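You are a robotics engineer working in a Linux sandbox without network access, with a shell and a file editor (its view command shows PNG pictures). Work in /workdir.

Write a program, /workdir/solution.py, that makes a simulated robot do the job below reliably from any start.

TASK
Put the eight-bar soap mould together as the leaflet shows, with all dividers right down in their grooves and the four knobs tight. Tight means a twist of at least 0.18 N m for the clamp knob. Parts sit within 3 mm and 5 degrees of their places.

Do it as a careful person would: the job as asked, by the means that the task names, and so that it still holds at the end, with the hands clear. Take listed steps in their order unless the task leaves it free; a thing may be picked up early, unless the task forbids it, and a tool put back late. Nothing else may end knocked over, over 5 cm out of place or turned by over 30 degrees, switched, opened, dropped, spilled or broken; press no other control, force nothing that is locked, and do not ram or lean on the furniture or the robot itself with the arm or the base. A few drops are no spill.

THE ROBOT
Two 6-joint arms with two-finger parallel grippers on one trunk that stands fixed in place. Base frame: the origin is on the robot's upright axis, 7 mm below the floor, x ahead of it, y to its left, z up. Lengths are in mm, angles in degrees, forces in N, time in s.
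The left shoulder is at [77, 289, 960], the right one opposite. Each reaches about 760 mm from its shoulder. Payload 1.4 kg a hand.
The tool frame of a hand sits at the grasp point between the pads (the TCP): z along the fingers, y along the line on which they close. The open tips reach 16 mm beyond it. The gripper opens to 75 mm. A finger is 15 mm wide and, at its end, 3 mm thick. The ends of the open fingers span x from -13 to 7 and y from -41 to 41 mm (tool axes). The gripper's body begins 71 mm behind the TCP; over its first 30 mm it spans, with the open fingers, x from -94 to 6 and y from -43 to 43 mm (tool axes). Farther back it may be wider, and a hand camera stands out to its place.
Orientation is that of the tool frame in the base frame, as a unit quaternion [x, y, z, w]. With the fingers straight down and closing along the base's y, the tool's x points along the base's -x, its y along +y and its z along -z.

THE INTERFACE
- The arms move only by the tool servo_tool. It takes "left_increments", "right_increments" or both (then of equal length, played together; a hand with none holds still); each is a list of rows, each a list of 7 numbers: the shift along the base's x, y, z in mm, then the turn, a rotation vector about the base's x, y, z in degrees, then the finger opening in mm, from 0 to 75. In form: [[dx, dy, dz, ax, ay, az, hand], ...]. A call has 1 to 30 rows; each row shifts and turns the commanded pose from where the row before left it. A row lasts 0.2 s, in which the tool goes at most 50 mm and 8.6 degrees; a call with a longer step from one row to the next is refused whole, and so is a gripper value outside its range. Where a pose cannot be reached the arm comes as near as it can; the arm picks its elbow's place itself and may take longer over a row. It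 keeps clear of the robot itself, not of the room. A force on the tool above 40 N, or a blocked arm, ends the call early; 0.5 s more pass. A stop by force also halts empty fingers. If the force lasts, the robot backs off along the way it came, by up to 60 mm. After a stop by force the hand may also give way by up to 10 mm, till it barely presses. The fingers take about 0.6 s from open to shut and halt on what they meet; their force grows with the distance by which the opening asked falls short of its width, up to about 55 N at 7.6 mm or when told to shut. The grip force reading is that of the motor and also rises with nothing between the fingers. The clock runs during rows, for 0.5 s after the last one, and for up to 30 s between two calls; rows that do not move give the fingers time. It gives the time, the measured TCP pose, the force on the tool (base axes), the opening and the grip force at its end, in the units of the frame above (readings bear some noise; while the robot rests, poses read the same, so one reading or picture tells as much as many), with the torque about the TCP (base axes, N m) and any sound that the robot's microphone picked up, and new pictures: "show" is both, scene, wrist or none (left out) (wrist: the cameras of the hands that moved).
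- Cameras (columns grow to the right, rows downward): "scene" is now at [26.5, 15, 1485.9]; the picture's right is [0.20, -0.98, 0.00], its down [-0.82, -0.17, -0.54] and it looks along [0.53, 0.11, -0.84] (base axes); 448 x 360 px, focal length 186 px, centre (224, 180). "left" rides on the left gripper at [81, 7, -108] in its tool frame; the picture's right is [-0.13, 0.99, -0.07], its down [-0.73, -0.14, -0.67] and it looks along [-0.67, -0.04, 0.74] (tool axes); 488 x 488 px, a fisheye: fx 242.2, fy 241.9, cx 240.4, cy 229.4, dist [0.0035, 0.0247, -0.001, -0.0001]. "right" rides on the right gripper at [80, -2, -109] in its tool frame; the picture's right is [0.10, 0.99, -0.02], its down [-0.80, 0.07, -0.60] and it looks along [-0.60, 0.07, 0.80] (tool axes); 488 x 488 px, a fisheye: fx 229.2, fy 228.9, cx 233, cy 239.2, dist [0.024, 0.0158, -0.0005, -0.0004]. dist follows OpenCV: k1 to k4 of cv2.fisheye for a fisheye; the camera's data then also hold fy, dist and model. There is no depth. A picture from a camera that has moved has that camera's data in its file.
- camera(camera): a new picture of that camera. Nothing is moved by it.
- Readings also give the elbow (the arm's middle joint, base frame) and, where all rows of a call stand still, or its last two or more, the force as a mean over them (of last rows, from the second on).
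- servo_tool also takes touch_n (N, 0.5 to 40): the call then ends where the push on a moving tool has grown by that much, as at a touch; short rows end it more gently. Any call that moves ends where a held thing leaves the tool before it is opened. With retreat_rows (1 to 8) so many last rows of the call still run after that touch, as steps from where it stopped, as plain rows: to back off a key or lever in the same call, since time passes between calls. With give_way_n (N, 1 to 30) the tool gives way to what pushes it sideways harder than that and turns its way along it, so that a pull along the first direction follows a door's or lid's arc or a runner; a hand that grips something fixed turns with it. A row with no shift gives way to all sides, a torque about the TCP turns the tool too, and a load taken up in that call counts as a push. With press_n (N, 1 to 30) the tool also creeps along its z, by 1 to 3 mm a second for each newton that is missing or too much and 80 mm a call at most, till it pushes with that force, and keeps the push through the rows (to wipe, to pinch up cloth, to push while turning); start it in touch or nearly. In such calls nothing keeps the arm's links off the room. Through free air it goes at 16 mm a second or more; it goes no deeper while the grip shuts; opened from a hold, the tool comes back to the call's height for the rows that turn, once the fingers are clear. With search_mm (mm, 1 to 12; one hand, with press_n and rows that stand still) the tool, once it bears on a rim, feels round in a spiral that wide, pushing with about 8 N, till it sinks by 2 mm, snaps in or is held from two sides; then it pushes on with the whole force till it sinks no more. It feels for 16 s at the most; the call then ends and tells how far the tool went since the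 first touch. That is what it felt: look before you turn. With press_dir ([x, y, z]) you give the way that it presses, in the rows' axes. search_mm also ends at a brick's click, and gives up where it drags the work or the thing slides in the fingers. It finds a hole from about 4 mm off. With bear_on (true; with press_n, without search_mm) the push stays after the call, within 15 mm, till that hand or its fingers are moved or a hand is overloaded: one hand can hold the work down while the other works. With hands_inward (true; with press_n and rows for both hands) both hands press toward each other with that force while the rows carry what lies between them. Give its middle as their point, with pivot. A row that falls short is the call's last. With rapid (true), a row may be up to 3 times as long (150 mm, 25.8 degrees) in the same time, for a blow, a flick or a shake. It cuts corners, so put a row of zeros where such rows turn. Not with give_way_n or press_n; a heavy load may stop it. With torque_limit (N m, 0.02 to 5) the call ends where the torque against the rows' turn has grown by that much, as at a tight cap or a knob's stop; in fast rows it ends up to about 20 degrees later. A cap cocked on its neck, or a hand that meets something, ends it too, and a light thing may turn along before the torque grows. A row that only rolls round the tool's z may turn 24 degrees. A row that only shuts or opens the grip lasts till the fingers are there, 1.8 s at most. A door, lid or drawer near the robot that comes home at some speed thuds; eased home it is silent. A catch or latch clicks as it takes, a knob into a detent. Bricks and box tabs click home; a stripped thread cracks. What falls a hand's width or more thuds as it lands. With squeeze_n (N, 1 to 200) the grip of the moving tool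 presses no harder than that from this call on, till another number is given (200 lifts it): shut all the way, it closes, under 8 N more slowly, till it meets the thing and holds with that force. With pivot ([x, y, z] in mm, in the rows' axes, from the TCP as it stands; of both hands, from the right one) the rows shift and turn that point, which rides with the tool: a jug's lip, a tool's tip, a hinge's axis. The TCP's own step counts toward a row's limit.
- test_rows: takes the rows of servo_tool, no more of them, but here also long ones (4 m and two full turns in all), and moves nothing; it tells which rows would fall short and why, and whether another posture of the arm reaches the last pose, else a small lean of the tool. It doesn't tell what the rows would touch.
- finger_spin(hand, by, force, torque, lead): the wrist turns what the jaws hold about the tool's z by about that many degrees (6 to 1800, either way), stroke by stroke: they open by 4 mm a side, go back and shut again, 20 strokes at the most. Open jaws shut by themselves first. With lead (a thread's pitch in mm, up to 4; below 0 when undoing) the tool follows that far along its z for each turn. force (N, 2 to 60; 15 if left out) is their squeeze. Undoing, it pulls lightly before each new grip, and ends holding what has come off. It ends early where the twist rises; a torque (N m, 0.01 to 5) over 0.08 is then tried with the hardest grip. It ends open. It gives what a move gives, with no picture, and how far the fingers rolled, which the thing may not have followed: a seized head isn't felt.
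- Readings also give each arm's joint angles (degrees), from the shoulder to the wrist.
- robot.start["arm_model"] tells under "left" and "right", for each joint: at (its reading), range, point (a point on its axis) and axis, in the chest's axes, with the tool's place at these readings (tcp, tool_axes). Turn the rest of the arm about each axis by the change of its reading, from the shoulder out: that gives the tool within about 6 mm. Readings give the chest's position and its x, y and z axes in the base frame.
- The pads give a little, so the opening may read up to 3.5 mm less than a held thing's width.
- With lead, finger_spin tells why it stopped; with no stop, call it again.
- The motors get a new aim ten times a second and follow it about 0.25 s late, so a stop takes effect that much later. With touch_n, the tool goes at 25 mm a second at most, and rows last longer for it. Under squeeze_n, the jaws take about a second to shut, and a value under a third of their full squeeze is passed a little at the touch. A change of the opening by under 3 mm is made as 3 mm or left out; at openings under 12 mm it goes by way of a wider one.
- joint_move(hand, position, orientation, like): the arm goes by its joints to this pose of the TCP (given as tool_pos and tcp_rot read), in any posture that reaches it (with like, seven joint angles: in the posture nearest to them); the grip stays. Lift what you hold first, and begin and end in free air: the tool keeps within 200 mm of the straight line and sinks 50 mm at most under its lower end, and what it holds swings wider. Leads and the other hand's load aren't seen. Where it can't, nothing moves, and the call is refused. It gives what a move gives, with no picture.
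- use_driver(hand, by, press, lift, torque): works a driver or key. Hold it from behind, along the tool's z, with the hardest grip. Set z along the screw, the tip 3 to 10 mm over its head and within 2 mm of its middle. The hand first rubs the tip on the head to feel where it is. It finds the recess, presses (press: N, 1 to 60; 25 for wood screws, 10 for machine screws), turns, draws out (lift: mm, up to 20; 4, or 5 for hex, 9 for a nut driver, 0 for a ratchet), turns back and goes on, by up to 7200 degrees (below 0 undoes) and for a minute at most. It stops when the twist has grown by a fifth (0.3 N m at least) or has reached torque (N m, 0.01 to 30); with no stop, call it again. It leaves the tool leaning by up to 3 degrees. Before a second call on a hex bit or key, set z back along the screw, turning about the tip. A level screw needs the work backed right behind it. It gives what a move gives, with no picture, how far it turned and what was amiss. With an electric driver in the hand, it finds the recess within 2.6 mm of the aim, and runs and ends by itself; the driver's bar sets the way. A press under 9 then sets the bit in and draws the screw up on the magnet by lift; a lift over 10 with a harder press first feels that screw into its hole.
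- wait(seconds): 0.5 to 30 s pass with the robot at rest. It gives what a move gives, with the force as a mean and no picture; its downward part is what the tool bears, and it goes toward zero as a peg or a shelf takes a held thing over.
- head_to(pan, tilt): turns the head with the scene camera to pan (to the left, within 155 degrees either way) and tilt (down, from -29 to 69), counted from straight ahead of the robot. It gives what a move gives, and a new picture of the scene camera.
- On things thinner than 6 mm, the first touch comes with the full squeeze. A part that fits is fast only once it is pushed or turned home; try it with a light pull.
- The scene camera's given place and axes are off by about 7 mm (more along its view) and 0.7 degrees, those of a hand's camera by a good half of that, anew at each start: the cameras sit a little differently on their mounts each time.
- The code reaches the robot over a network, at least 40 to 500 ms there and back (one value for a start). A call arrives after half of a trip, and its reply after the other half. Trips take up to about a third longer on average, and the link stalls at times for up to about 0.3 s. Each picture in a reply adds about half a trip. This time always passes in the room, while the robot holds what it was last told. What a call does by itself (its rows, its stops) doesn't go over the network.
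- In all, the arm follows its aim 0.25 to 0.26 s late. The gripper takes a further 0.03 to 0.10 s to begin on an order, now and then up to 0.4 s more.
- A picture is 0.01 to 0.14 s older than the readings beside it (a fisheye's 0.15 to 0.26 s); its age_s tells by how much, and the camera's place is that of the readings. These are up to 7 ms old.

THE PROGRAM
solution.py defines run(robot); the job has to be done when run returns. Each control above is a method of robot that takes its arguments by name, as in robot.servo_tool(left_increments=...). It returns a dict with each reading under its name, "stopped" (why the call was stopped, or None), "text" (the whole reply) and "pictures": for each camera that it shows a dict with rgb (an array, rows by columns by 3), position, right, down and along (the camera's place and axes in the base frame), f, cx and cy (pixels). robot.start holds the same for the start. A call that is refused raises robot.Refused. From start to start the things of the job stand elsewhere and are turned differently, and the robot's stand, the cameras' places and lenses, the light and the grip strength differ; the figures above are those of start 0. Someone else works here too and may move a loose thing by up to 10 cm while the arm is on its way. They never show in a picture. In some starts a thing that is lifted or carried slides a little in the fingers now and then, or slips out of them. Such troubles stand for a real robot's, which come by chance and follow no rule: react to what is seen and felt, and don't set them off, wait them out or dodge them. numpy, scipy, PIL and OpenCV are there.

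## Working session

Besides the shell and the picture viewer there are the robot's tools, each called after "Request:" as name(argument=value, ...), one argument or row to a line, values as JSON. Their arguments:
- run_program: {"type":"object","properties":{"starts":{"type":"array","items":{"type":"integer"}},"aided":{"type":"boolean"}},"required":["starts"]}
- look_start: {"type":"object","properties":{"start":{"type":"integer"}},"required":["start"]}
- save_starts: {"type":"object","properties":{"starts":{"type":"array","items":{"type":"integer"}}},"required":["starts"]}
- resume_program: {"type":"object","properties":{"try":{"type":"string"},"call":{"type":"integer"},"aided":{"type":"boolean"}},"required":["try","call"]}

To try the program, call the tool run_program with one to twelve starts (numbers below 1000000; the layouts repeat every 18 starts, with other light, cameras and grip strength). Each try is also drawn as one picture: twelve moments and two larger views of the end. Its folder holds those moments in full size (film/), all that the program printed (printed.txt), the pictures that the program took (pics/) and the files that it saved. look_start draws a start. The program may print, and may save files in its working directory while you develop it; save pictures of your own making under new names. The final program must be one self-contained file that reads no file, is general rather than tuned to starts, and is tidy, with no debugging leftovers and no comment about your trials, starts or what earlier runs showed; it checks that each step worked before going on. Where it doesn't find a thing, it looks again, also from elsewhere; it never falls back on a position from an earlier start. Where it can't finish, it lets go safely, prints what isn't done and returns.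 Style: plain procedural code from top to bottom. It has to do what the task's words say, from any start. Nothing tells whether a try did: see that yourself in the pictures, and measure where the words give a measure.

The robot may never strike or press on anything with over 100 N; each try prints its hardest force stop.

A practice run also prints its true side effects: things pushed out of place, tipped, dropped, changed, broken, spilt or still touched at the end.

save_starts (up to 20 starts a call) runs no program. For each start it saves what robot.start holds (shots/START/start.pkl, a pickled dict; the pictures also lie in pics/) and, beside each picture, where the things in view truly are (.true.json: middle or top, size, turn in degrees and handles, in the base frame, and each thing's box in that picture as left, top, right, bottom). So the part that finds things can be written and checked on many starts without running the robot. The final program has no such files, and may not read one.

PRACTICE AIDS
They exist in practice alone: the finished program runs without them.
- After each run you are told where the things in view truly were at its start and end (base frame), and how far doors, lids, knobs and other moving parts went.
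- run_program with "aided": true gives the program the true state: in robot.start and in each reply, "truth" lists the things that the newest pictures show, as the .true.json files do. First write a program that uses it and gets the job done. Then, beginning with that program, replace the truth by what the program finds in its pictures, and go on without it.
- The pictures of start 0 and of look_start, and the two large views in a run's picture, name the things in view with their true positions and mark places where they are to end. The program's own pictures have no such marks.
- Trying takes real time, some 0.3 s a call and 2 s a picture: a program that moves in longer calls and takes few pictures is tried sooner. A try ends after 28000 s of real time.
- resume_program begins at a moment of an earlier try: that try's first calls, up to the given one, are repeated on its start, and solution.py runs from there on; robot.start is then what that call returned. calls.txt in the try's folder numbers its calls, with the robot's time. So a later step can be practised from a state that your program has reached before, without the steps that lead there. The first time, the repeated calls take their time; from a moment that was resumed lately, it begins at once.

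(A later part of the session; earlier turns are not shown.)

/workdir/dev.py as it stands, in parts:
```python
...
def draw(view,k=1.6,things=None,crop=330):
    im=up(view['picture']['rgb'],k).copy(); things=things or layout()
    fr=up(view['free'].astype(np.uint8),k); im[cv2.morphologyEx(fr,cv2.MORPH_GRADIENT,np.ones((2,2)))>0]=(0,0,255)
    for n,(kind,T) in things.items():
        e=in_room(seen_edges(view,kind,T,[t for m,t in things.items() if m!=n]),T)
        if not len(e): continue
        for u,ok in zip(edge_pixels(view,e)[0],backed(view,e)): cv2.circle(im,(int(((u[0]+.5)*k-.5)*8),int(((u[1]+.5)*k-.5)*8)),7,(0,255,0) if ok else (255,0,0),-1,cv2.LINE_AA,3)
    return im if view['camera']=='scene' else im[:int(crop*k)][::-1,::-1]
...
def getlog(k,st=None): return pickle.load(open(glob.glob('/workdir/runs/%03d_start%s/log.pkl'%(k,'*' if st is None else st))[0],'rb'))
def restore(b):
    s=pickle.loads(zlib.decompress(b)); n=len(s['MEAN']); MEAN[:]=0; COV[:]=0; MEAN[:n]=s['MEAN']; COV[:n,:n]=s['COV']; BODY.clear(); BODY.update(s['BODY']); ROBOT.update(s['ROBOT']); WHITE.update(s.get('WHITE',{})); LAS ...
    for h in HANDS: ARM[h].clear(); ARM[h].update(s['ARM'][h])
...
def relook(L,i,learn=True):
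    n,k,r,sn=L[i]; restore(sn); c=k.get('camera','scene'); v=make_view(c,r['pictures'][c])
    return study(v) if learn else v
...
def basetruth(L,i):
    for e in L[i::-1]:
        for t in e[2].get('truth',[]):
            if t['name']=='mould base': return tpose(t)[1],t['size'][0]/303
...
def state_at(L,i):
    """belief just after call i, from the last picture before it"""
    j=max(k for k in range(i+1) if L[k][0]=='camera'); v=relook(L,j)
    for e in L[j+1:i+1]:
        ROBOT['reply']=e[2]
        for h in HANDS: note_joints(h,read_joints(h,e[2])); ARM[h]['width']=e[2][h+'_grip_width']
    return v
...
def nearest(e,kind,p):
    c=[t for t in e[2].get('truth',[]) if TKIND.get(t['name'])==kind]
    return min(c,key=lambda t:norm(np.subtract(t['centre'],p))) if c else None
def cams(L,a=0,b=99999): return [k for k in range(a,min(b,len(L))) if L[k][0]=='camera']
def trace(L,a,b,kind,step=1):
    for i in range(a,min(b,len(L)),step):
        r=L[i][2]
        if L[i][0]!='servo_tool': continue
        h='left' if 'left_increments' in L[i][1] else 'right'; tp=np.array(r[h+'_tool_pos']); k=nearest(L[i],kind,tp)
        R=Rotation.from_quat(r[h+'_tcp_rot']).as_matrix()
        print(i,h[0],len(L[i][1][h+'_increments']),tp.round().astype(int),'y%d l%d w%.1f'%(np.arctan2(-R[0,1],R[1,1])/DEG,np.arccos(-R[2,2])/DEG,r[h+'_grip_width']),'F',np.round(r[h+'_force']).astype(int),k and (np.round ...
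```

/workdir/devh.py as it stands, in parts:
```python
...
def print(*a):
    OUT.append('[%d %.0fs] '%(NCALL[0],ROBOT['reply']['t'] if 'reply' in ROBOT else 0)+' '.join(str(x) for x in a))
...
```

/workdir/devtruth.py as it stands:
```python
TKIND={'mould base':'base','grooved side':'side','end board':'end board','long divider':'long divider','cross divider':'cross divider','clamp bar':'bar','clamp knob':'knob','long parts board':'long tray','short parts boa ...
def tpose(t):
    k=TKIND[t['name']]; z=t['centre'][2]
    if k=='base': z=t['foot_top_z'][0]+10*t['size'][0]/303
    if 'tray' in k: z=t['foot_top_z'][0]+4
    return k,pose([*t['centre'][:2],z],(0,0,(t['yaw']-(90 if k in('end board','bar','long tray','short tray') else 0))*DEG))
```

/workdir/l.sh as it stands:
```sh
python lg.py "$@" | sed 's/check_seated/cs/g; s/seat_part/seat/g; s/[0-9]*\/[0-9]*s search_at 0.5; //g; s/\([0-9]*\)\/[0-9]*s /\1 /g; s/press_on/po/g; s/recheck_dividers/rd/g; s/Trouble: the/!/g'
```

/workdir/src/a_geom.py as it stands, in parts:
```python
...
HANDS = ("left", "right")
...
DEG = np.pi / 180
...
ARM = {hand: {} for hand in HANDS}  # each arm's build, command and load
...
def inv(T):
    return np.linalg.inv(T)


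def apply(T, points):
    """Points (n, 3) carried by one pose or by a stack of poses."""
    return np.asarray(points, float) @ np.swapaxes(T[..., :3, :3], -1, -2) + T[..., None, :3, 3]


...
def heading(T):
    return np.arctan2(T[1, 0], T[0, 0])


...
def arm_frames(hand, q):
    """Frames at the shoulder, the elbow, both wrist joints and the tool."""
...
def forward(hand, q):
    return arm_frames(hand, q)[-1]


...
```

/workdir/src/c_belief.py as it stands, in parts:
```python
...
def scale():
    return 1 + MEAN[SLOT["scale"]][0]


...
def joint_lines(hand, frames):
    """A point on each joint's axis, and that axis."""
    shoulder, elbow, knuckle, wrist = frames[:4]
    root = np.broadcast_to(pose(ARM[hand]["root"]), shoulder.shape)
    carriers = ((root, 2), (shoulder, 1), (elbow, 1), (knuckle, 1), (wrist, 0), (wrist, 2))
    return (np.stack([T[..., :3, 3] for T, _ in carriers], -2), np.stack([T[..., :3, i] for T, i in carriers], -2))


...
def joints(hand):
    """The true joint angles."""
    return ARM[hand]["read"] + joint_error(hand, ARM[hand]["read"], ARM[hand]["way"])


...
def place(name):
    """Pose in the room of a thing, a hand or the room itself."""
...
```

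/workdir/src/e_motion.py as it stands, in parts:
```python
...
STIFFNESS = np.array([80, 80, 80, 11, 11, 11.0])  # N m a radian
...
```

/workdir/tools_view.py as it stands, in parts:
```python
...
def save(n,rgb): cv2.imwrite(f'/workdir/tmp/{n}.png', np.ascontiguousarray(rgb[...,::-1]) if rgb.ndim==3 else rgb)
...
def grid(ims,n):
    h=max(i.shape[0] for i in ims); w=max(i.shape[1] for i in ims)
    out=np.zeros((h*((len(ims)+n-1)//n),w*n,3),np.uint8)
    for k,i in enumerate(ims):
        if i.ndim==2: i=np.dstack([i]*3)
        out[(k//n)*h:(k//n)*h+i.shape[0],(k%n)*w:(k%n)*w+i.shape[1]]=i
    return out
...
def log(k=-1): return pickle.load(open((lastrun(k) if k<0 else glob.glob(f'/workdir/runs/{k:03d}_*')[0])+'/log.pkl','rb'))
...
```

View /workdir/runs/015_start17/film.png

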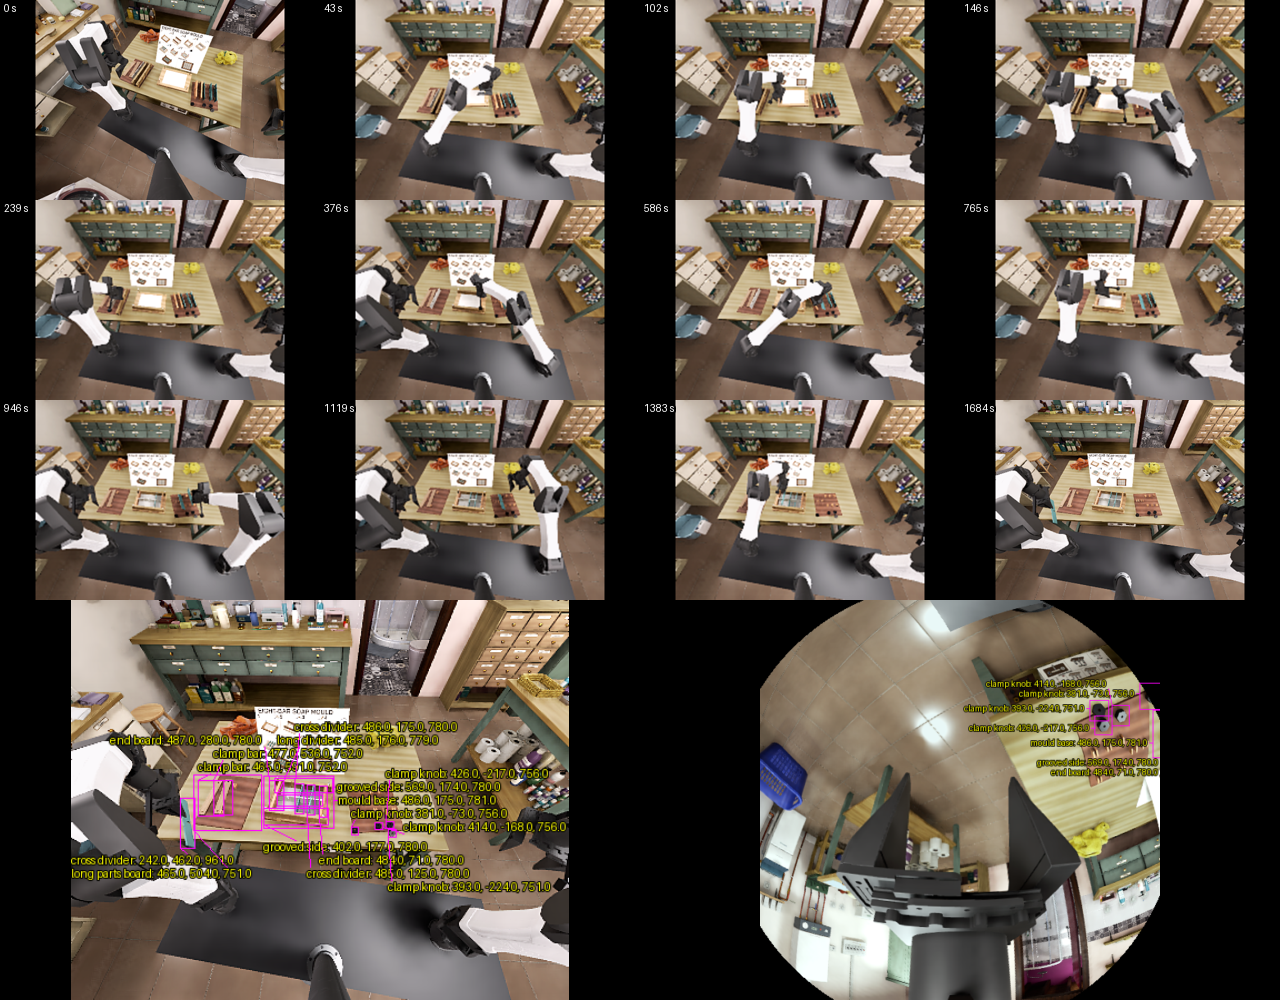

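```bash
cd /workdir && ./l.sh 15 17 490 612 lepm | sed 's/ \(ba[e12]\|si[12]\|en[12]\|lor\|kn[0-9]\):[^ ]*//g' | cut -c1-250 | grep -v '^ *#[0-9]* [lrs] *$' | head -70; python - <<'E'
from dev import *
L=getlog(15,17)
trace(L,506,515,'cross divider');print()
trace(L,583,602,'cross divider')
ims=[draw(relook(L,i),1.0,crop=400) for i in [cams(L,145)[0],cams(L,505)[0],cams(L,508)[0],cams(L,581)[0],cams(L,588)[0],cams(L,597)[0]]]
save('a',grid(ims,3))
E
```

```text
    #490 l cr3:0.74/105 cr1:0.83/132 m[1.1 1.] [-0.5 1.] | plan X2 take l inf seat (([-59.6, -0. , 12.7]), 15) | plan X2 take r 7.3 pass (([-59.6, -0. , 12.4]), 40)
490 take X2 r
    #493 r cr2:0.33/137
493 ! Xis not where it was
495 search_for cross divider
495 search_at 0.5
    #499 r cr3:0.84/74
    #503 r cr3:0.64/66 | X2 0.70 [510.6 -107.5 761.7] 14 70 | X2 0.72 [510.6 -105.4 757.6] 14 57 | plan X2 take l 2.2 seat (([11.9, 0.1, 12.3]), 10)
503 take X2 l
    #507 l cr2:0.79/145
    #509 l cr2:0.83/133
514 ! fingers did not get round the X2
518 search_for cross divider
518 search_at 0.5
    #525 r cr3:0.80/90
    #527 r cr3:0.75/68 cr1:0.48/62 | X2 0.62 [512. -109.8 753.3] 12 58 | X2 0.61 [511.9 -109.8 753.8] 13 58 | K1 0.84 [362.3 -62.8 752.2] -8 0 | X2 0.65 [512. -109.8 753.3] 12 58 | plan X2 take l 2.5 seat (([11.9, -0.1, 13.3]), 18)
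527 take X2 l
    #532 l cr2:0.80/121
    #534 l cr2:0.86/157
539 ! fingers did not get round the X2
543 search_for cross divider
543 search_at 0.5
    #550 r cr3:0.85/89
    #552 r cr3:0.60/63 | X2 0.59 [515.6 -115.2 754.3] 12 58 | K1 0.82 [366.5 -65.9 753.4] -8 0 | K2 0.68 [400.7 -160.9 753.8] 160 9 | X2 0.59 [515.5 -115.2 754.2] 12 58 | X2 0.59 [515.5 -115.1 754.6] 12 58 | X2 0.44 [516. -119.1 765.2] 12 90 | X2 0.5
552 take X2 l
    #557 l cr2:0.87/159
    #559 l cr2:0.88/163
563 ! fingers did not get round the X2
567 search_for cross divider
567 search_at 0.5
    #575 r cr3:0.81/69 cr1:0.48/62
    #577 r | X2 0.64 [520.3 -120.4 754.9] 10 57 | K1 0.77 [372.3 -67.7 752.3] -10 1 | K2 0.69 [417.5 -213.2 752.1] 82 11 | K3 0.63 [404.6 -163.5 753.2] 160 8 | X2 0.63 [520.3 -120.5 754.7] 10 57 | plan X2 take l 3.1 seat (([11.9, 0. , 12.3]), 10)
577 take X2 l
    #582 l cr2:0.72/116
    #584 l cr2:0.88/113
    #593 l cr2:1.00/78 held [16.7 -0.1 16.4 0.1 -0.5 -0.] w3.0 | plan X2 seat l 0.0
593 seat l X2
    #596 l cr3:0.87/121 cr1:0.89/131 cr2:0.88/77 held [16.5 -0. 16.7 0.2 -0.3 0.] w3.0
    #599 l cr3:0.80/121 cr1:0.80/134 cr2:0.88/78 held [16.6 -0. 17. 0.2 -0.2 0.] w3.0
    #603 l cr3:0.87/121 cr1:0.83/134 cr2:0.91/78 held [16.4 -0. 17. 0.2 -0.2 0.] w3.0 f
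    #606 l cr3:0.81/121 cr1:0.82/132 cr2:0.92/78 held [16.6 -0. 17. 0.2 -0.2 0.] w3.0 m[8.2 8.1] [40.8 46.6] f
    #608 l cr3:0.78/122 cr1:0.82/135 cr2:0.94/78 held [16.6 -0. 17.1 0.2 -0.2 0.] w3.0 m[8.8 8.6] [40.3 46.8]
    #610 l cr3:0.84/119 cr1:0.81/129 cr2:0.90/81 held [16.4 -0. 17.4 0.2 -0.2 0.] w3.0
    #612 l cr3:0.81/123 cr1:0.86/130 cr2:0.88/78 held [16.4 -0. 17.3 0.2 -0.2 0.] w3.0
506 l 13 [515 -24 836] y20 l50 w75.0 F [-7  8  7] ([517, -105, 761], -166, 53)
508 l 7 [518 -69 801] y17 l46 w15.5 F [-4  2  1] ([517, -105, 761], -166, 53)
510 l 11 [521 -69 804] y16 l47 w15.5 F [-2  0  0] ([517, -105, 761], -166, 53)
511 l 11 [521 -71 808] y15 l47 w15.5 F [ 0 -1  0] ([517, -105, 761], -166, 53)
512 l 11 [520 -71 808] y16 l47 w15.5 F [ 5 -3 -1] ([517, -105, 761], -166, 53)
513 l 11 [530 -91 785] y16 l47 w15.5 F [-4  3  3] ([519, -107, 761], -166, 53)
514 l 11 [530 -94 786] y15 l47 w15.5 F [-3  2  2] ([519, -111, 761], -167, 53)

583 l 6 [529 -90 802] y13 l41 w16.0 F [-9  4  1] ([527, -122, 761], -169, 53)
585 l 11 [538 -91 814] y11 l47 w16.0 F [ 1 -2  0] ([527, -122, 761], -169, 53)
586 l 11 [536 -91 805] y12 l47 w16.0 F [ 5 -4 -1] ([527, -122, 761], -169, 53)
587 l 11 [536 -90 811] y12 l46 w16.0 F [ 3 -2  0] ([527, -122, 761], -169, 53)
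588 l 11 [ 539 -113  787] y13 l46 w16.0 F [-1  2  4] ([527, -122, 761], -169, 53)
589 l 11 [ 540 -113  788] y13 l47 w15.8 F [-3  3  4] ([527, -123, 761], -169, 53)
590 l 11 [ 542 -112  787] y12 l47 w16.0 F [-4  5  5] ([527, -124, 761], -169, 53)
591 l 6 [ 542 -116  791] y12 l48 w3.0 F [ 3 -1  2] ([528, -127, 763], -169, 45)
592 l 4 [ 539 -114  794] y13 l47 w3.0 F [1 0 2] ([524, -125, 765], -169, 44)
594 l 9 [553  59 908] y7 l28 w3.0 F [ 2 -1 -2] ([539, 48, 878], -170, 26)
595 l 8 [502 227 884] y3 l2 w3.0 F [ 5 -1  0] ([483, 226, 862], -179, 0)
597 l 8 [501 221 846] y3 l3 w3.0 F [0 1 0] ([484, 224, 825], -179, 0)
598 l 11 [503 223 843] y3 l3 w3.0 F [5 0 2] ([485, 224, 821], -179, 1)
600 l 11 [502 222 847] y3 l3 w3.0 F [ 4 -1 -1] ([484, 223, 825], -179, 1)
601 l 11 [500 223 846] y3 l2 w3.0 F [ 1 -1  0] ([482, 224, 824], -179, 0)
```

View /workdir/tmp/a.png

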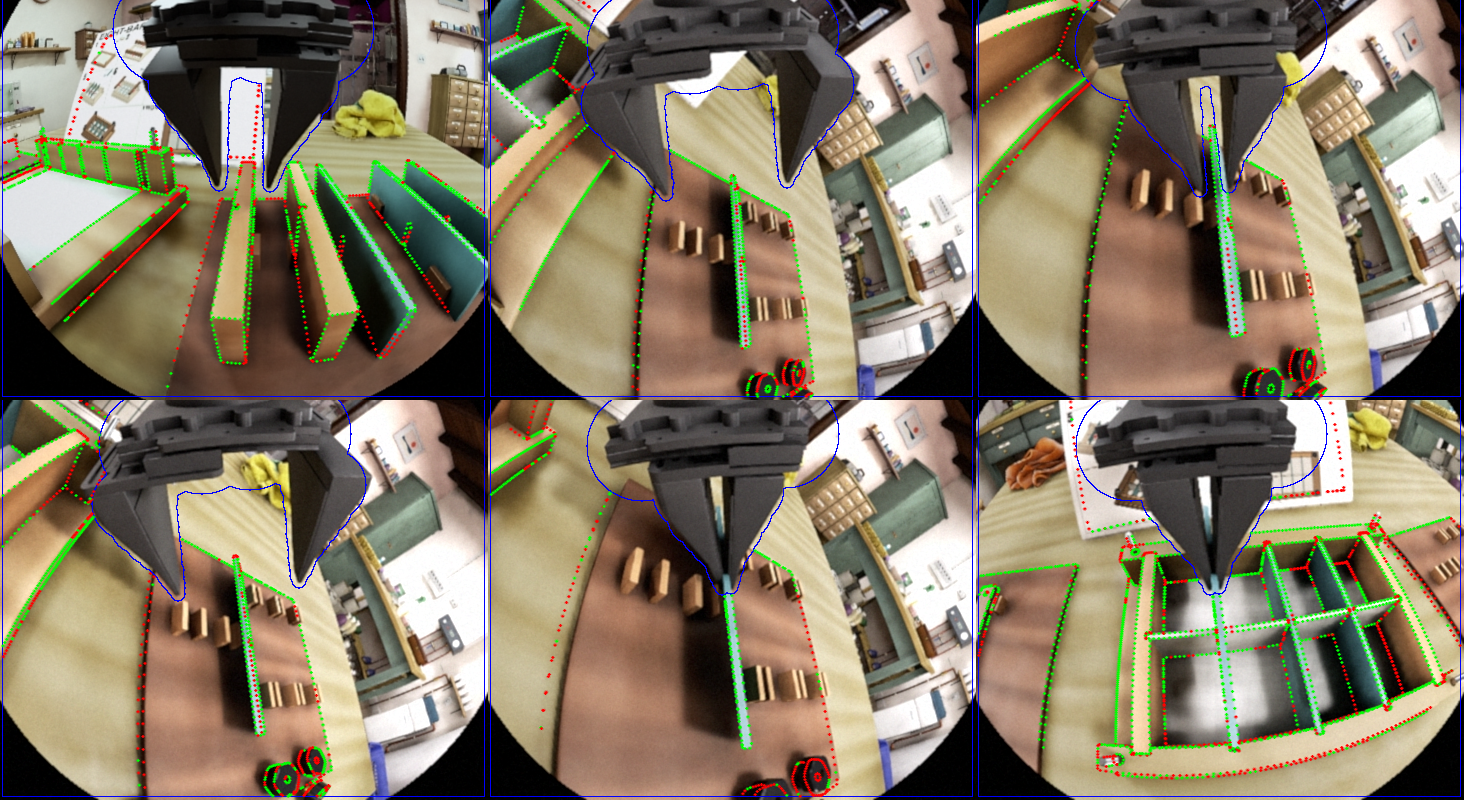

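```bash
cd /workdir && python - <<'E'
from dev import *
L=getlog(15,17)
for i in list(range(601,650)):
    if L[i][0]!='servo_tool' or 'left_increments' not in L[i][1]: continue
    n=len(L[i][1]['left_increments'])
    if n<25 and len(L[i+1][1].get('left_increments',[]))<25 and L[i+1][0]!='camera': continue
    B,s=basetruth(L,i); t=nearest(L[i],'cross divider',(484,224,825)); p=apply(inv(B),[t['centre']])[0]
    state_at(L,i); pb=(inv(place('base'))@place('cross divider 2'))
    print(i,n,'true',(p-[0,0,32.2*s]).round(1),t['foot_top_z'],t['yaw'],'bel',(pb[:3,3]-[0,0,32.2*s]).round(1),(np.arcsin(pb[2,:2])/DEG).round(1),L[i][2]['left_force'],(joints('left')/DEG).round(0))
print(s,scale(),ARM['left']['limits'].T/DEG, heading(B)/DEG)
E
cat src/b_shapes.py | sed -n 40,117p
```

```text
602 11 true [-50.    2.9  44.9] [803.0, 845.0] -179.0 bel [51.6 -2.  48.4] [ 0.3 -0. ] [-2.4, 0.5, -0.1] [ -9.  53. -32. -21.   0.   9.]
604 11 true [-51.    1.9  44.9] [803.0, 845.0] -179.0 bel [50.6 -2.  49.8] [ 0.4 -0.2] [-6.2, 0.8, -1.6] [ -9.  53. -32. -21.   0.   9.]
605 30 true [-49.9   7.9  39.9] [795.0, 842.0] -179.0 bel [50.  -7.3 43. ] [ 1.8 -0.2] [-2.3, -0.6, 1.9] [ -9.  53. -30. -24.   0.  10.]
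607 30 true [-49.9   8.9  38.9] [794.0, 843.0] -179.0 bel [50.3 -7.5 43.2] [ 2.2 -0.3] [-4.2, -0.2, 0.1] [ -9.  53. -30. -24.   0.  10.]
609 5 true [-50.    2.9  41.9] [800.0, 842.0] -180.0 bel [50.1 -2.3 47.3] [ 0.1 -0.5] [-1.7, 0.7, -0.3] [ -9.  54. -32. -21.  -0.   9.]
611 11 true [-50.    2.9  45.9] [803.0, 847.0] -179.0 bel [50.8 -3.2 49.8] [ 0.6 -0.1] [2.0, -0.2, -1.0] [ -9.  53. -32. -21.   0.  10.]
615 11 true [-49.9   3.9  44.9] [802.0, 846.0] -179.0 bel [50.  -3.5 49.6] [ 0.6 -0.1] [1.1, 0.8, 0.1] [ -9.  53. -32. -21.   0.  10.]
617 11 true [-50.    2.9  45.9] [803.0, 846.0] -179.0 bel [51.  -2.8 49.2] [ 0.5 -0.1] [0.5, -0.7, 0.7] [ -9.  53. -32. -21.   0.  10.]
618 30 true [-49.9   8.9  38.9] [794.0, 842.0] -179.0 bel [49.9 -9.  42.6] [ 2.  -0.3] [3.8, -0.2, 4.2] [ -9.  53. -31. -24.   0.  10.]
620 30 true [-48.8   9.9  38.9] [794.0, 843.0] -179.0 bel [50.8 -8.5 43.2] [ 2.  -0.1] [-3.7, 0.2, 0.3] [ -9.  54. -32. -23.   1.  10.]
626 11 true [-51.    1.9  46.9] [805.0, 847.0] -179.0 bel [50.6 -2.  47.7] [0.4 0. ] [2.5, -0.4, -0.7] [ -9.  54. -34. -19.   0.  10.]
630 11 true [-49.9   4.9  49.9] [808.0, 851.0] -179.0 bel [50.7 -3.8 49.8] [ 0.6 -0.2] [-1.1, 0.0, -0.9] [ -9.  54. -35. -19.   0.  10.]
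632 11 true [-50.9   4.9  50.9] [809.0, 852.0] -179.0 bel [51.2 -3.2 50.2] [0.6 0. ] [-7.3, 2.3, -0.7] [ -9.  54. -35. -19.   0.  10.]
633 30 true [-49.9   6.9  39.9] [796.0, 842.0] -179.0 bel [50.9 -5.5 39.4] [ 1.3 -0.1] [-3.6, 0.6, -0.3] [ -9.  54. -32. -22.   0.  10.]
635 30 true [-49.9   8.9  39.9] [795.0, 843.0] -179.0 bel [49.6 -8.4 40.7] [ 2.  -0.2] [2.1, -0.8, 0.7] [ -9.  54. -33. -22.   0.  10.]
637 5 true [-49.9   3.9  51.9] [809.0, 852.0] -179.0 bel [50.8 -3.4 51.8] [ 0.5 -0.1] [1.3, -0.8, 0.1] [ -9.  54. -35. -19.   0.  10.]
639 11 true [-49.9   4.9  47.9] [805.0, 850.0] -179.0 bel [50.8 -3.1 48.4] [ 0.5 -0.1] [3.0, -0.8, 1.4] [ -9.  54. -34. -20.   0.  10.]
643 11 true [-48.9   4.9  48.9] [805.0, 851.0] -179.0 bel [50.9 -2.5 49.1] [ 0.4 -0. ] [-4.7, 0.7, -1.9] [ -9.  53. -33. -20.   0.  10.]
645 11 true [-50.9   5.9  48.9] [805.0, 851.0] -179.0 bel [50.8 -3.1 49.9] [ 0.5 -0.1] [-3.1, 0.9, -1.5] [ -9.  53. -33. -20.   0.  10.]
646 30 true [-49.9   8.9  38.9] [794.0, 842.0] -179.0 bel [49.9 -7.1 40.3] [ 1.4 -0.3] [1.1, -0.6, 2.5] [ -9.  53. -32. -23.   0.  10.]
648 30 true [-50.9   6.9  38.9] [794.0, 843.0] -179.0 bel [50.8 -4.8 39.3] [ 1.5 -0.3] [-4.7, 0.8, -0.7] [ -9.  52. -30. -24.   0.  10.]
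0.9273927392739274 0.9325525331435545 [[-148.    -88.    -60.24 -178.    -88.   -118.  ]
 [ 173.    118.     85.     -2.     88.    118.  ]] -89.0
        a, b = x - width / 2, x + width / 2
        outline += [(a, face), (a, floor), (b, floor), (b, face)]
        stops += [a, b]
        marks += [(*point(x, (face + floor) / 2, h), width) for h in (-other, other)]
        marks += [(*point(x, face, share * other), width) for share in (-0.6, 0, 0.6)]
    edges = []
    for a, b in zip(outline, outline[1:] + outline[:1]):
        for p, q in [(point(*a, h), point(*b, h)) for h in (-other, other)] + [(point(*a, -other), point(*a, other))]:
            edges.append(line(p, q, spacing / 2 if p[1] != q[1] else spacing))
    boxes = [(point(-length, -face, -other), point(length, floor, other))]
    if cuts:
        boxes += [(point(a, -face, -other), point(b, face, other))
                  for a, b in np.reshape(stops + [length], (-1, 2))]
    return dict(half=half, edges=np.vstack(edges), marks=np.reshape(marks, (-1, 4)), boxes=np.sort(boxes, 1),
                solids=np.array([[-half, half]]))


def make_shapes():
    narrow = [(-54.7, 5.3), (0, 5.3), (54.7, 5.3)]
    shapes = {"base": board((302.2, 216.2, 18)),
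              "side": board((287, 18, 45), [(-113.4, 13.4), *narrow, (113.4, 13.4)], 5),
              "end board": board((170.4, 12, 45), [(0, 5.2)], 4),
              "long divider": board((221, 4, 44), narrow, 22.6, axis=2),
              "cross divider": board((170.2, 4, 44), [(0, 5.4)], 22.6, axis=2, sign=-1),
              "bar": board((208, 32, 10)),
              "knob": board((30, 30, 18)),
              "long tray": board((303, 232, 8), spacing=8),
              "short tray": board((252, 232, 8), spacing=8),
              "leaflet": board((420, 2, 315), spacing=10)}
    more = {"side": [ring(x, 0, z, 3.7) for x in (-128.6, 128.6) for z in (-22.5, 22.5)],
            "bar": [ring(x, 0, z, 3.7) for x in (-90, 90) for z in (-5, 5)],
            "base": [line((x, y, 12), (x, y, z - 3), offset=r) for x, y, z in STUDS for r in (-2.9, 2.9)]}
    corners = LINER * [(1, 1, 1), (-1, 1, 1), (-1, -1, 1), (1, -1, 1)]
    more["base"] += [line(corners[i - 1], corners[i]) for i in range(4)]
    for kind, edges in more.items():
        shapes[kind]["edges"] = np.vstack([shapes[kind]["edges"], *edges])
    shapes["base"]["half"] = np.array([151.5, 108.5, 10])
    studs = np.stack([STUDS - (3, 3, 70), STUDS + (3, 3, 0)], 1)
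    shapes["base"]["solids"] = np.vstack([[[-shapes["base"]["half"], shapes["base"]["half"]]], studs])
    shapes["knob"]["edges"] = np.vstack([ring(0, 0, 9, 3, 8), *(ring(0, 0, z, 14.7, 42, 0.5) for z in (8.8, -2))])
    shapes["knob"]["boxes"] = np.array([[(-x, -y, -2), (x, y, 9)] for x, y in ((13.3, 5.5), (10.2, 10.2), (5.5, 13.3))])
    shapes["knob"]["solids"] = np.array([[(-x, -y, -9), (x, y, 9)] for x, y in ((15, 6), (11.5, 11.5), (6, 15))])
    return shapes


def make_hand_balls():
    """Balls that fill a shut hand: middle, radius, and the way each one goes as the fingers open."""
    level = [-60, -50, -40, -30, -20, -10, 0, 16]
    back = [-94, -90, -65, -50, -38, -28, -19, -4]
    thick = [23.5, 23.3, 20, 16, 11.5, 7, 5.3, 2.6]
    balls = []
    for z in (14.6, 11.5, 8, 4, 0, -4, -9, -14, -20, -28, -38, -50):
        r = np.interp(z, level, thick) / 2
        rear = np.interp(z, level, back)
        for x in np.linspace(6 - r, rear + r, int((6 - rear) / max(3, 1.4 * r))):
            balls += [(x, side * r, z, r, side) for side in (-1, 1)]
    balls += [(x, y, -75, 16, 0) for x in (-87, -61, -35, -9) for y in (-30, -10, 10, 30)]
    balls += [(-44, 0, z, 32, 0) for z in (-110, -135, -160, -190)]
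    balls += [(x, 0, z, 15, 0) for x, z in ((0, -168), (22, -157), (44, -146), (66, -135))]
    return np.array(balls + [(88, 0, -115, 24, 0)])


SHAPE = make_shapes()
HAND_BALLS = make_hand_balls()


def hand_balls(opening):
    """Middles, in the tool's axes, and radii of the balls that fill a hand."""
    return HAND_BALLS[:, :3] + np.outer(HAND_BALLS[:, 4], (0, opening / 2, 0)), HAND_BALLS[:, 3]


def limb_balls(frames):
    """Middles and radii of the balls that fill an arm above its hand."""
    shoulder, elbow, knuckle = (frame[..., None, :3, 3] for frame in frames[:3])
    along = np.linspace(0, 1, 6)[:, None]
    middles = [shoulder + along * (elbow - shoulder), elbow + along * (knuckle - elbow),
               apply(frames[3], [(62, 0, 0)])]
    return np.concatenate(middles, -2), np.full(13, 40.0)
```

```bash
cd /workdir && cat > t_lag.py <<'E'
from dev import *
k=int(sys.argv[1])
for d in sorted(glob.glob('runs/%03d_start*'%k)):
    if not os.path.exists(d+'/log.pkl'): continue
    st=int(d.split('start')[1]); L=getlog(k,st); L=L[:min([i for i,e in enumerate(L) if e[2].get('stopped') and 'left the' not in e[2]['text']]+[9999])]
    E={h:[] for h in HANDS}
    for i in cams(L):
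        if L[i-1][0]!='servo_tool': continue
        h='left' if 'left_increments' in L[i-1][1] else 'right'; rows=np.array(L[i-1][1][h+'_increments'])
        if len(rows)==11 and rows[1,2]*rows[2,2]<0:
            restore(L[i][3]); E[h].append((ARM[h]['command']-ARM[h]['read']-ARM[h]['droop'])/DEG)
    for h in HANDS:
        if len(E[h])>3: print(st,h[0],len(E[h]),'halfwidth',(np.diff(ARM[h]['lag'],axis=0)[0]/2/DEG).round(1),'sd',np.std(E[h],0).round(2),'mean',np.mean(E[h],0)[1:4].round(2))
E
python t_lag.py 15; python - <<'E'
from dev import *
L=getlog(15,17)
for i in cams(L,596,640):
    restore(L[i][3]); a=ARM['left']; print(i,len(L[i-1][1].get('left_increments',[])),(a['read']/DEG)[1:4],((a['command']-a['read'])/DEG)[1:4],(a['tweak']/DEG)[1:4],(a['droop']/DEG)[1:4])
E
```

```text
0 l 11 halfwidth [0.4 1.  0.5 0.7 0.6 0.5] sd [0.14 0.3  0.43 0.25 0.3  0.24] mean [-0.13 -0.09 -0.  ]
0 r 5 halfwidth [0.4 1.  0.6 0.5 0.6 0.5] sd [0.05 0.2  0.37 0.27 0.07 0.12] mean [ 0.04 -0.12 -0.01]
10 l 7 halfwidth [0.4 1.  0.5 0.7 0.6 0.5] sd [0.08 0.19 0.11 0.21 0.17 0.11] mean [-0.07 -0.12  0.13]
10 r 4 halfwidth [0.4 1.  0.8 0.7 0.6 0.5] sd [0.08 0.2  0.61 0.45 0.08 0.12] mean [-0.01 -0.23  0.03]
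12 l 17 halfwidth [0.4 0.9 0.6 0.8 0.6 0.5] sd [0.08 0.19 0.18 0.18 0.1  0.16] mean [ 0.04 -0.09  0.03]
12 r 6 halfwidth [0.3 0.9 0.5 0.7 0.6 0.5] sd [0.11 0.33 0.46 0.25 0.19 0.22] mean [-0.15  0.09 -0.22]
13 l 9 halfwidth [0.4 0.8 0.6 0.6 0.6 0.5] sd [0.07 0.15 0.14 0.3  0.28 0.12] mean [-0.02 -0.12  0.05]
14 l 8 halfwidth [0.4 0.9 0.6 0.8 0.6 0.5] sd [0.04 0.17 0.3  0.25 0.16 0.11] mean [-0.08 -0.13 -0.01]
14 r 10 halfwidth [0.3 1.  0.5 0.4 0.6 0.5] sd [0.1  0.4  0.96 0.67 0.38 0.13] mean [-0.   -0.58 -0.02]
15 l 11 halfwidth [0.3 1.  0.7 0.8 0.6 0.5] sd [0.05 0.25 0.33 0.29 0.11 0.07] mean [-0.04  0.01  0.01]
15 r 4 halfwidth [0.4 1.1 0.6 0.7 0.6 0.5] sd [0.05 0.16 0.58 0.23 0.39 0.12] mean [-0.   -0.06 -0.07]
16 l 7 halfwidth [0.4 0.8 0.5 0.5 0.6 0.6] sd [0.11 0.59 0.21 0.66 0.27 0.06] mean [ 0.21  0.08 -0.33]
16 r 7 halfwidth [0.4 1.1 0.7 0.7 0.6 0.5] sd [0.06 0.56 0.67 0.64 0.28 0.11] mean [ 0.07 -0.47  0.16]
17 l 23 halfwidth [0.5 0.9 0.4 0.7 0.8 0.6] sd [0.09 0.57 0.66 0.4  0.24 0.1 ] mean [-0.74  0.96  0.2 ]
17 r 5 halfwidth [0.4 0.9 0.6 0.5 0.6 0.5] sd [0.22 0.29 0.53 0.26 0.43 0.1 ] mean [ 0.04 -0.08  0.1 ]
5 l 8 halfwidth [0.4 0.9 0.5 0.6 0.6 0.5] sd [0.07 0.1  0.44 0.45 0.23 0.13] mean [ 0.04 -0.44  0.2 ]
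5 r 5 halfwidth [0.3 0.9 0.6 0.7 0.6 0.5] sd [0.05 0.46 0.78 0.38 0.1  0.17] mean [-0.36  0.51 -0.41]
7 l 11 halfwidth [0.4 0.7 0.6 0.6 0.6 0.5] sd [0.1  0.16 0.28 0.27 0.19 0.12] mean [-0.08  0.02 -0.06]
8 l 16 halfwidth [0.4 0.9 0.7 0.9 0.6 0.5] sd [0.09 0.19 0.35 0.25 0.17 0.16] mean [-0.06 -0.09  0.04]
596 8 [ 52.12 -39.2  -15.28] [-3.2   3.39 -0.95] [0. 0. 0.] [-0.98  0.49 -0.49]
599 11 [ 52.99 -31.54 -24.29] [-1.8   1.82 -0.38] [-0.32  0.38  0.03] [-0.98  0.49 -0.48]
603 11 [ 52.5  -31.17 -23.96] [-1.61  1.73 -0.67] [-0.44  0.59 -0.16] [-0.98  0.49 -0.49]
606 30 [ 52.3  -29.81 -26.51] [-0.62  2.42 -0.85] [-0.45  0.59 -0.23] [-0.98  0.49 -0.49]
608 30 [ 52.1  -29.43 -26.9 ] [-0.15  1.67 -0.19] [-0.45  0.59 -0.23] [-0.98  0.49 -0.49]
610 5 [ 53.29 -31.9  -23.39] [-0.72  1.57  0.13] [-0.45  0.59 -0.23] [-0.98  0.49 -0.49]
612 11 [ 52.56 -31.72 -23.6 ] [-1.58  2.04 -0.78] [-0.44  0.59 -0.23] [-0.98  0.49 -0.49]
616 11 [ 52.82 -31.9  -23.56] [-1.67  2.12 -0.7 ] [-0.42  0.59 -0.13] [-0.98  0.49 -0.49]
619 30 [ 52.75 -30.64 -26.23] [-0.86  2.84 -0.74] [-0.41  0.59 -0.14] [-0.98  0.49 -0.49]
621 30 [ 53.18 -31.38 -25.54] [-0.84  2.73 -0.88] [-0.41  0.59 -0.14] [-0.98  0.49 -0.49]
624 0 [ 52.93 -32.1  -22.51] [-2.    1.34 -0.23] [-0.41  0.59 -0.14] [-0.98  0.49 -0.49]
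627 11 [ 53.49 -33.41 -21.77] [-1.55  1.3  -0.29] [-0.42  0.58 -0.  ] [-0.98  0.49 -0.49]
631 11 [ 53.56 -34.39 -21.37] [-1.77  2.26 -0.77] [-0.54  0.59 -0.2 ] [-0.98  0.49 -0.49]
634 30 [ 53.38 -31.86 -24.49] [-0.98  2.03 -0.72] [-0.52  0.59 -0.28] [-0.98  0.49 -0.49]
636 30 [ 53.49 -32.14 -24.79] [-1.06  2.36 -0.44] [-0.52  0.59 -0.28] [-0.98  0.49 -0.49]
638 5 [ 53.49 -34.55 -21.  ] [-2.21  2.16 -0.33] [-0.52  0.59 -0.28] [-0.98  0.49 -0.49]
```

```bash
cd /workdir && cat > t_cmd.py <<'E'
from dev import *
k=int(sys.argv[1])
for st in map(int,sys.argv[2:]):
    L=getlog(k,st); stops=[(i,'l' if 'left_increments' in e[1] else 'r','S' if e[2].get('stopped') else 'R') for i,e in enumerate(L) if e[2].get('stopped') or 'out of reach' in e[2].get('text','')]
    print(st,' '.join('%d%s%s'%s for s in stops))
    for h in HANDS:
        rows=[]
        for i in cams(L):
            if L[i-1][0]!='servo_tool' or h+'_increments' not in L[i-1][1]: continue
            restore(L[i][3]); r=L[i-1][2]; q=ARM[h]['read']; p,a=joint_lines(h,arm_frames(h,q)); tcp=forward(h,q)[:3,3]
            tau=np.cross(a,tcp-p)@r[h+'_force']/1000+a@r[h+'_wrist_torque']
            rows.append(np.r_[i,(ARM[h]['command']-q+tau/STIFFNESS)/DEG])
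        rows=np.array(rows); cuts=[0]+[s[0] for s in stops]+[9999]
        for a,b in zip(cuts,cuts[1:]):
            m=(rows[:,0]>a)&(rows[:,0]<b)
            if m.sum()>3: print('  ',h[0],a,b,m.sum(),rows[m,1:].mean(0).round(1),'sd',rows[m,1:].std(0).round(1))
E
python t_cmd.py 15 17 5 16
```

```text
17 231rS 426rS
   l 0 231 29 [ 0.  -0.   0.1  0.4  0.2 -0.1] sd [0.4 0.8 0.8 4.  0.7 0.5]
   l 231 426 40 [-0.3 -1.   1.6 -0.3  0.   0.5] sd [0.4 1.  1.2 4.  0.6 0.6]
   l 426 9999 58 [-0.5 -1.3  1.8  0.1  0.   0.3] sd [0.4 1.  1.  3.9 0.9 0.4]
   r 0 231 35 [ 0.1  0.1 -0.2 -0.1 -0.2 -0.1] sd [0.3 0.7 0.7 3.4 0.9 0.5]
   r 231 426 19 [-0.1 -0.2  0.3  0.5  0.1  0.1] sd [0.3 0.9 0.8 3.9 0.9 0.5]
   r 426 9999 28 [ 0.1  0.3 -0.1  1.2  0.2 -0.2] sd [0.3 0.9 0.6 3.4 0.9 0.4]
5 388lS 624rS 635rS 655rS 758lS 770lS 777lS 788lS 800lS 810lS 946lS 957lS 967lS 979lS 990lS 1001lS 1012lS 1125lS 1132lS
   l 0 388 72 [-0.   0.1 -0.   0.7  0.   0. ] sd [0.2 0.8 0.4 2.4 0.6 0.3]
   l 388 624 47 [ 0.   0.1 -0.3 -0.1  0.2  0. ] sd [0.2 0.9 0.6 3.1 0.6 0.4]
   l 655 758 15 [-0.  -0.5 -0.6  0.9  0.1  0.5] sd [0.4 0.9 0.9 2.7 1.1 0.8]
   l 810 946 22 [ 0.1 -0.3 -0.1 -0.5  0.3 -0.2] sd [0.3 1.1 1.  4.3 0.7 0.7]
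   l 1012 1125 15 [ 0.1  0.3 -0.7  1.4  0.3 -0.8] sd [0.3 1.3 0.5 5.3 0.7 0.5]
   r 0 388 42 [-0.   0.2  0.1  1.  -0.2  0.1] sd [0.2 1.  0.7 4.5 0.7 0.6]
   r 388 624 12 [ 0.  -1.4  1.2  0.  -0.2 -0.7] sd [0.3 0.8 1.3 4.5 1.  0.9]
16 119lS 565lS 576lS 586lS 751lS 882rS
   l 0 119 20 [-0.1  0.1 -0.1  0.9 -0.1  0.2] sd [0.3 0.8 0.6 3.  0.6 0.3]
   l 119 565 68 [-0.1  0.  -0.3  0.2  0.  -0.1] sd [0.2 0.9 0.6 2.9 0.7 0.4]
   l 586 751 17 [-0.3  0.  -0.4  0.5  0.3 -0.4] sd [0.3 0.9 0.5 3.4 0.5 0.4]
   l 751 882 8 [ 0.2 -0.4 -0.4 -0.5 -0.  -0.6] sd [0.2 0.6 0.2 2.3 0.6 0.3]
   r 0 119 8 [-0.2  0.2  0.3  0.6 -0.5 -0.1] sd [0.3 0.9 0.3 3.6 0.6 0.6]
   r 119 565 54 [ 0.4  0.2 -0.4  1.   0.1 -0.1] sd [0.2 1.  0.9 3.9 0.7 0.5]
   r 586 751 11 [ 0.9 -0.7  1.4  1.   0.1 -1.3] sd [0.2 0.9 1.2 2.8 0.6 0.6]
   r 751 882 30 [ 1.  -1.4  1.9 -0.1 -0.4 -1.4] sd [0.3 0.7 1.5 3.4 0.6 0.3]
   r 882 9999 42 [-0.   0.2 -0.4  0.9 -0.1  0.1] sd [0.3 0.9 0.5 3.7 0.6 0.5]
```

```bash
cd /workdir && tail -22 runs/015_start11/calls.txt | tr '\n' ';'; echo; ls -la --time-style=full-iso runs/015_start11 runs/015_start10 | cut -c25-100; ls runs/015_start11/pics | tail -3; free -g | head -2; cat /sys/fs/cgroup/memory.max /sys/fs/cgroup/memory.events 2>/dev/null; ls -la runs/015_start0/log.pkl; cat t_plan.py; grep -n "^def " src/d_vision.py src/f_find.py src/c_belief.py src/a_geom.py | cut -d: -f3- | cut -c5- | tr '\n' ' '
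```

```text
693 1509.1 s camera;694 1516.2 s servo_tool;695 1516.4 s camera;696 1517.8 s servo_tool;697 1518.8 s servo_tool;698 1521.0 s servo_tool;699 1522.6 s servo_tool;700 1525.4 s servo_tool;701 1525.5 s camera;702 1527.3 s servo_tool;703 1529.0 s servo_tool;704 1530.0 s servo_tool;705 1532.4 s servo_tool;706 1532.5 s camera;707 1535.8 s servo_tool;708 1538.0 s servo_tool;709 1544.5 s servo_tool;710 1546.5 s servo_tool;711 1550.2 s servo_tool;712 1553.0 s servo_tool;713 1555.0 s servo_tool;714 1560.7 s servo_tool;


t      4096 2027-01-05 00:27:36.505635483 +0000 .
t      4096 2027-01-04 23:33:40.873780792 +0000 ..
t     16969 1970-01-01 00:00:00.000000000 +0000 calls.txt
t      4096 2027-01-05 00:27:36.445635486 +0000 film
t   1593062 1970-01-01 00:00:00.000000000 +0000 film.png
t 178572536 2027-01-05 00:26:59.945637125 +0000 log.pkl
t     39169 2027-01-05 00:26:59.690838960 +0000 out.txt
t     16384 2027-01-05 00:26:55.851667278 +0000 pics
t        29 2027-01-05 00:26:59.953637125 +0000 printed.txt
t    119983 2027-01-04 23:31:17.806242663 +0000 solution.py



t    4096 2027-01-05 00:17:33.401662568 +0000 .
t    4096 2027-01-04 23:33:40.873780792 +0000 ..
t   15796 1970-01-01 00:00:00.000000000 +0000 calls.txt
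t    4096 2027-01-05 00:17:33.337662571 +0000 film
t 1612239 1970-01-01 00:00:00.000000000 +0000 film.png
t   16384 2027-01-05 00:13:17.772027117 +0000 pics
t       0 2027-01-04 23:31:18.053001482 +0000 printed.txt
t  119983 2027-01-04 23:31:17.747833568 +0000 solution.py
762_left.png
767_left.json
767_left.png
               total        used        free      shared  buff/cache   available
Mem:               3           0           1           0           2           3
-rw-r--r-- 1 agent agent 281866686 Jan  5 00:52 runs/015_start0/log.pkl
from dev import *
class R: pass
for st in map(int,sys.argv[1:]):
    reset(); R.start=load(st); wake(R); T=truth(st); used=set()
    MEAN[SLOT['scale']]=T[0]['size'][0]/303-1
    for t in T:
        k,P=tpose(t); n=[n for n in NAMES[k] if n not in used][0]; used.add(n)
        if k!='leaflet': add_thing(n,k,P,[0]*6)
    t0=time.time(); B=better_stand(); o=['%.0fs'%(time.time()-t0)]
    if B is not None: o.append(str(np.round(gap(place('base'),B)[[0,1,5]]/[1,1,DEG]))); set_place('base',B,None)
    for kind,seats in SEATS.items():
        seats=list(seats)
        while loose(kind):
            S={n:next_step(n,seats,0,False) for n in loose(kind)}
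            if min(s['cost'] for s in S.values())>6: S={n:next_step(n,seats,0,True) for n in loose(kind)}
            n=min(S,key=lambda n:S[n]['cost']); s=S[n]; g=s['grip']
            o.append('%s%s%.0f'%(s['hand'][0].upper(),s['then']['do'][0],s['cost']))
            i=int(np.argmin([norm((seat_pose(x)-s['then']['spot'])[:3,3]) for x in seats])); seat=seats.pop(i)
            set_place(n,seat_pose(seat),'base')
            if kind=='knob': h,l,a,b=best_stroke(n,seat); o[-1]+='/%d,%d'%(l/DEG,(a-b)/DEG)
        o.append('|')
    print(st,' '.join(o),'%.0fs'%(time.time()-t0))
picture_pose(picture): make_view(camera, picture): aim(view): view_slope(view): keep(view, number): project(view, local): in_picture(view, points): hidden(eye, points, kind, T): layout(without=()): seen_edges(view, kind, T, others): in_room(edges, T): edge_pixels(view, edges): nearest_edges(view, pixels, normals, radius=3.5): backed(view, edges): edge_maps(view): best_step(sightings, middle, spread, tries): relative_slope(view, name, middle): blur_of(view, slope, edges): snap(view, name, edges, tries): visible_things(view, names): settle(view, things, prior): match(view, names, leader, least): study(view): glare(view, pixels): shows(view, name): enough(name): look_from(hand, target, offset, twist=0.0): lattice(xs, ys, zs): frame_points(x, y, z=0.0): best_stance(view, shade, inner, outer, low, high): shades(view): find_base(view): find_furnishings(view): straight_edges(view, around): levels(): poses_along(view, rays, kind, count, wild): colour_fit(view, kind, poses): unhidden(view, points, things): marks_fit(view, kind, T, others): right_way_round(views, kind, T, others): prominence(points): outline_fit(view, kind, poses): board_guesses(views, rays, kind, wild, most): knob_guesses(views, around, height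, most): room_for(kind, poses): polish(views, kind, T, doubt): evidence(views, kind, T, others): missing(kind): find_parts(views, around, kinds, wild): accept(views, guesses, least): enrol(views, name, kind, T): colours(view, points): learn_white(views): level_grid(around, step, height): levelled(kind, T): tilt(kind, T): views_of(hand, target, stances): seat_on_level(name): search_at(around, kinds, wild): loose(kind): lose(name): search_for(kind): find_base_again(): nearer_hand(point): learn_arm(hand): survey(): scale(): half_size(name): bench(): joint_lines(hand, frames): gravity_torque(hand, q): joint_error(hand, q, way): joints(hand): true_frames(hand, q=None): tool(hand, q=None): reach(hand, T): place(name): place_slope(name): forget(name): add_thing(name, kind, T, doubt, anchor=None): loosen(name, doubt, frame=None): redefine(key, slope): set_place(name, T, parent): attach(name, parent): assume(name, T, parent, doubt): note_joints(hand, q): family(name): jostle(times=1.0): doubt_arm(hand, times): arm_balls(hand, q=None, opening=None): pose(p=(0, 0, 0), turn=(0, 0, 0)): shift(x=0.0, y=0.0, z=0.0): spin(axis, angle): inv(T): apply(T, points): nudge(T, step): gap(A, B): adjoint(T): norm(v): unit(v): heading(T): raised(T, height): hand_pose(p, yaw=0.0, lean=0.0): read_arm_build(hand, start): arm_frames(hand, q): forward(hand, q): inverse(hand, T): joint_room(hand, q): 
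```

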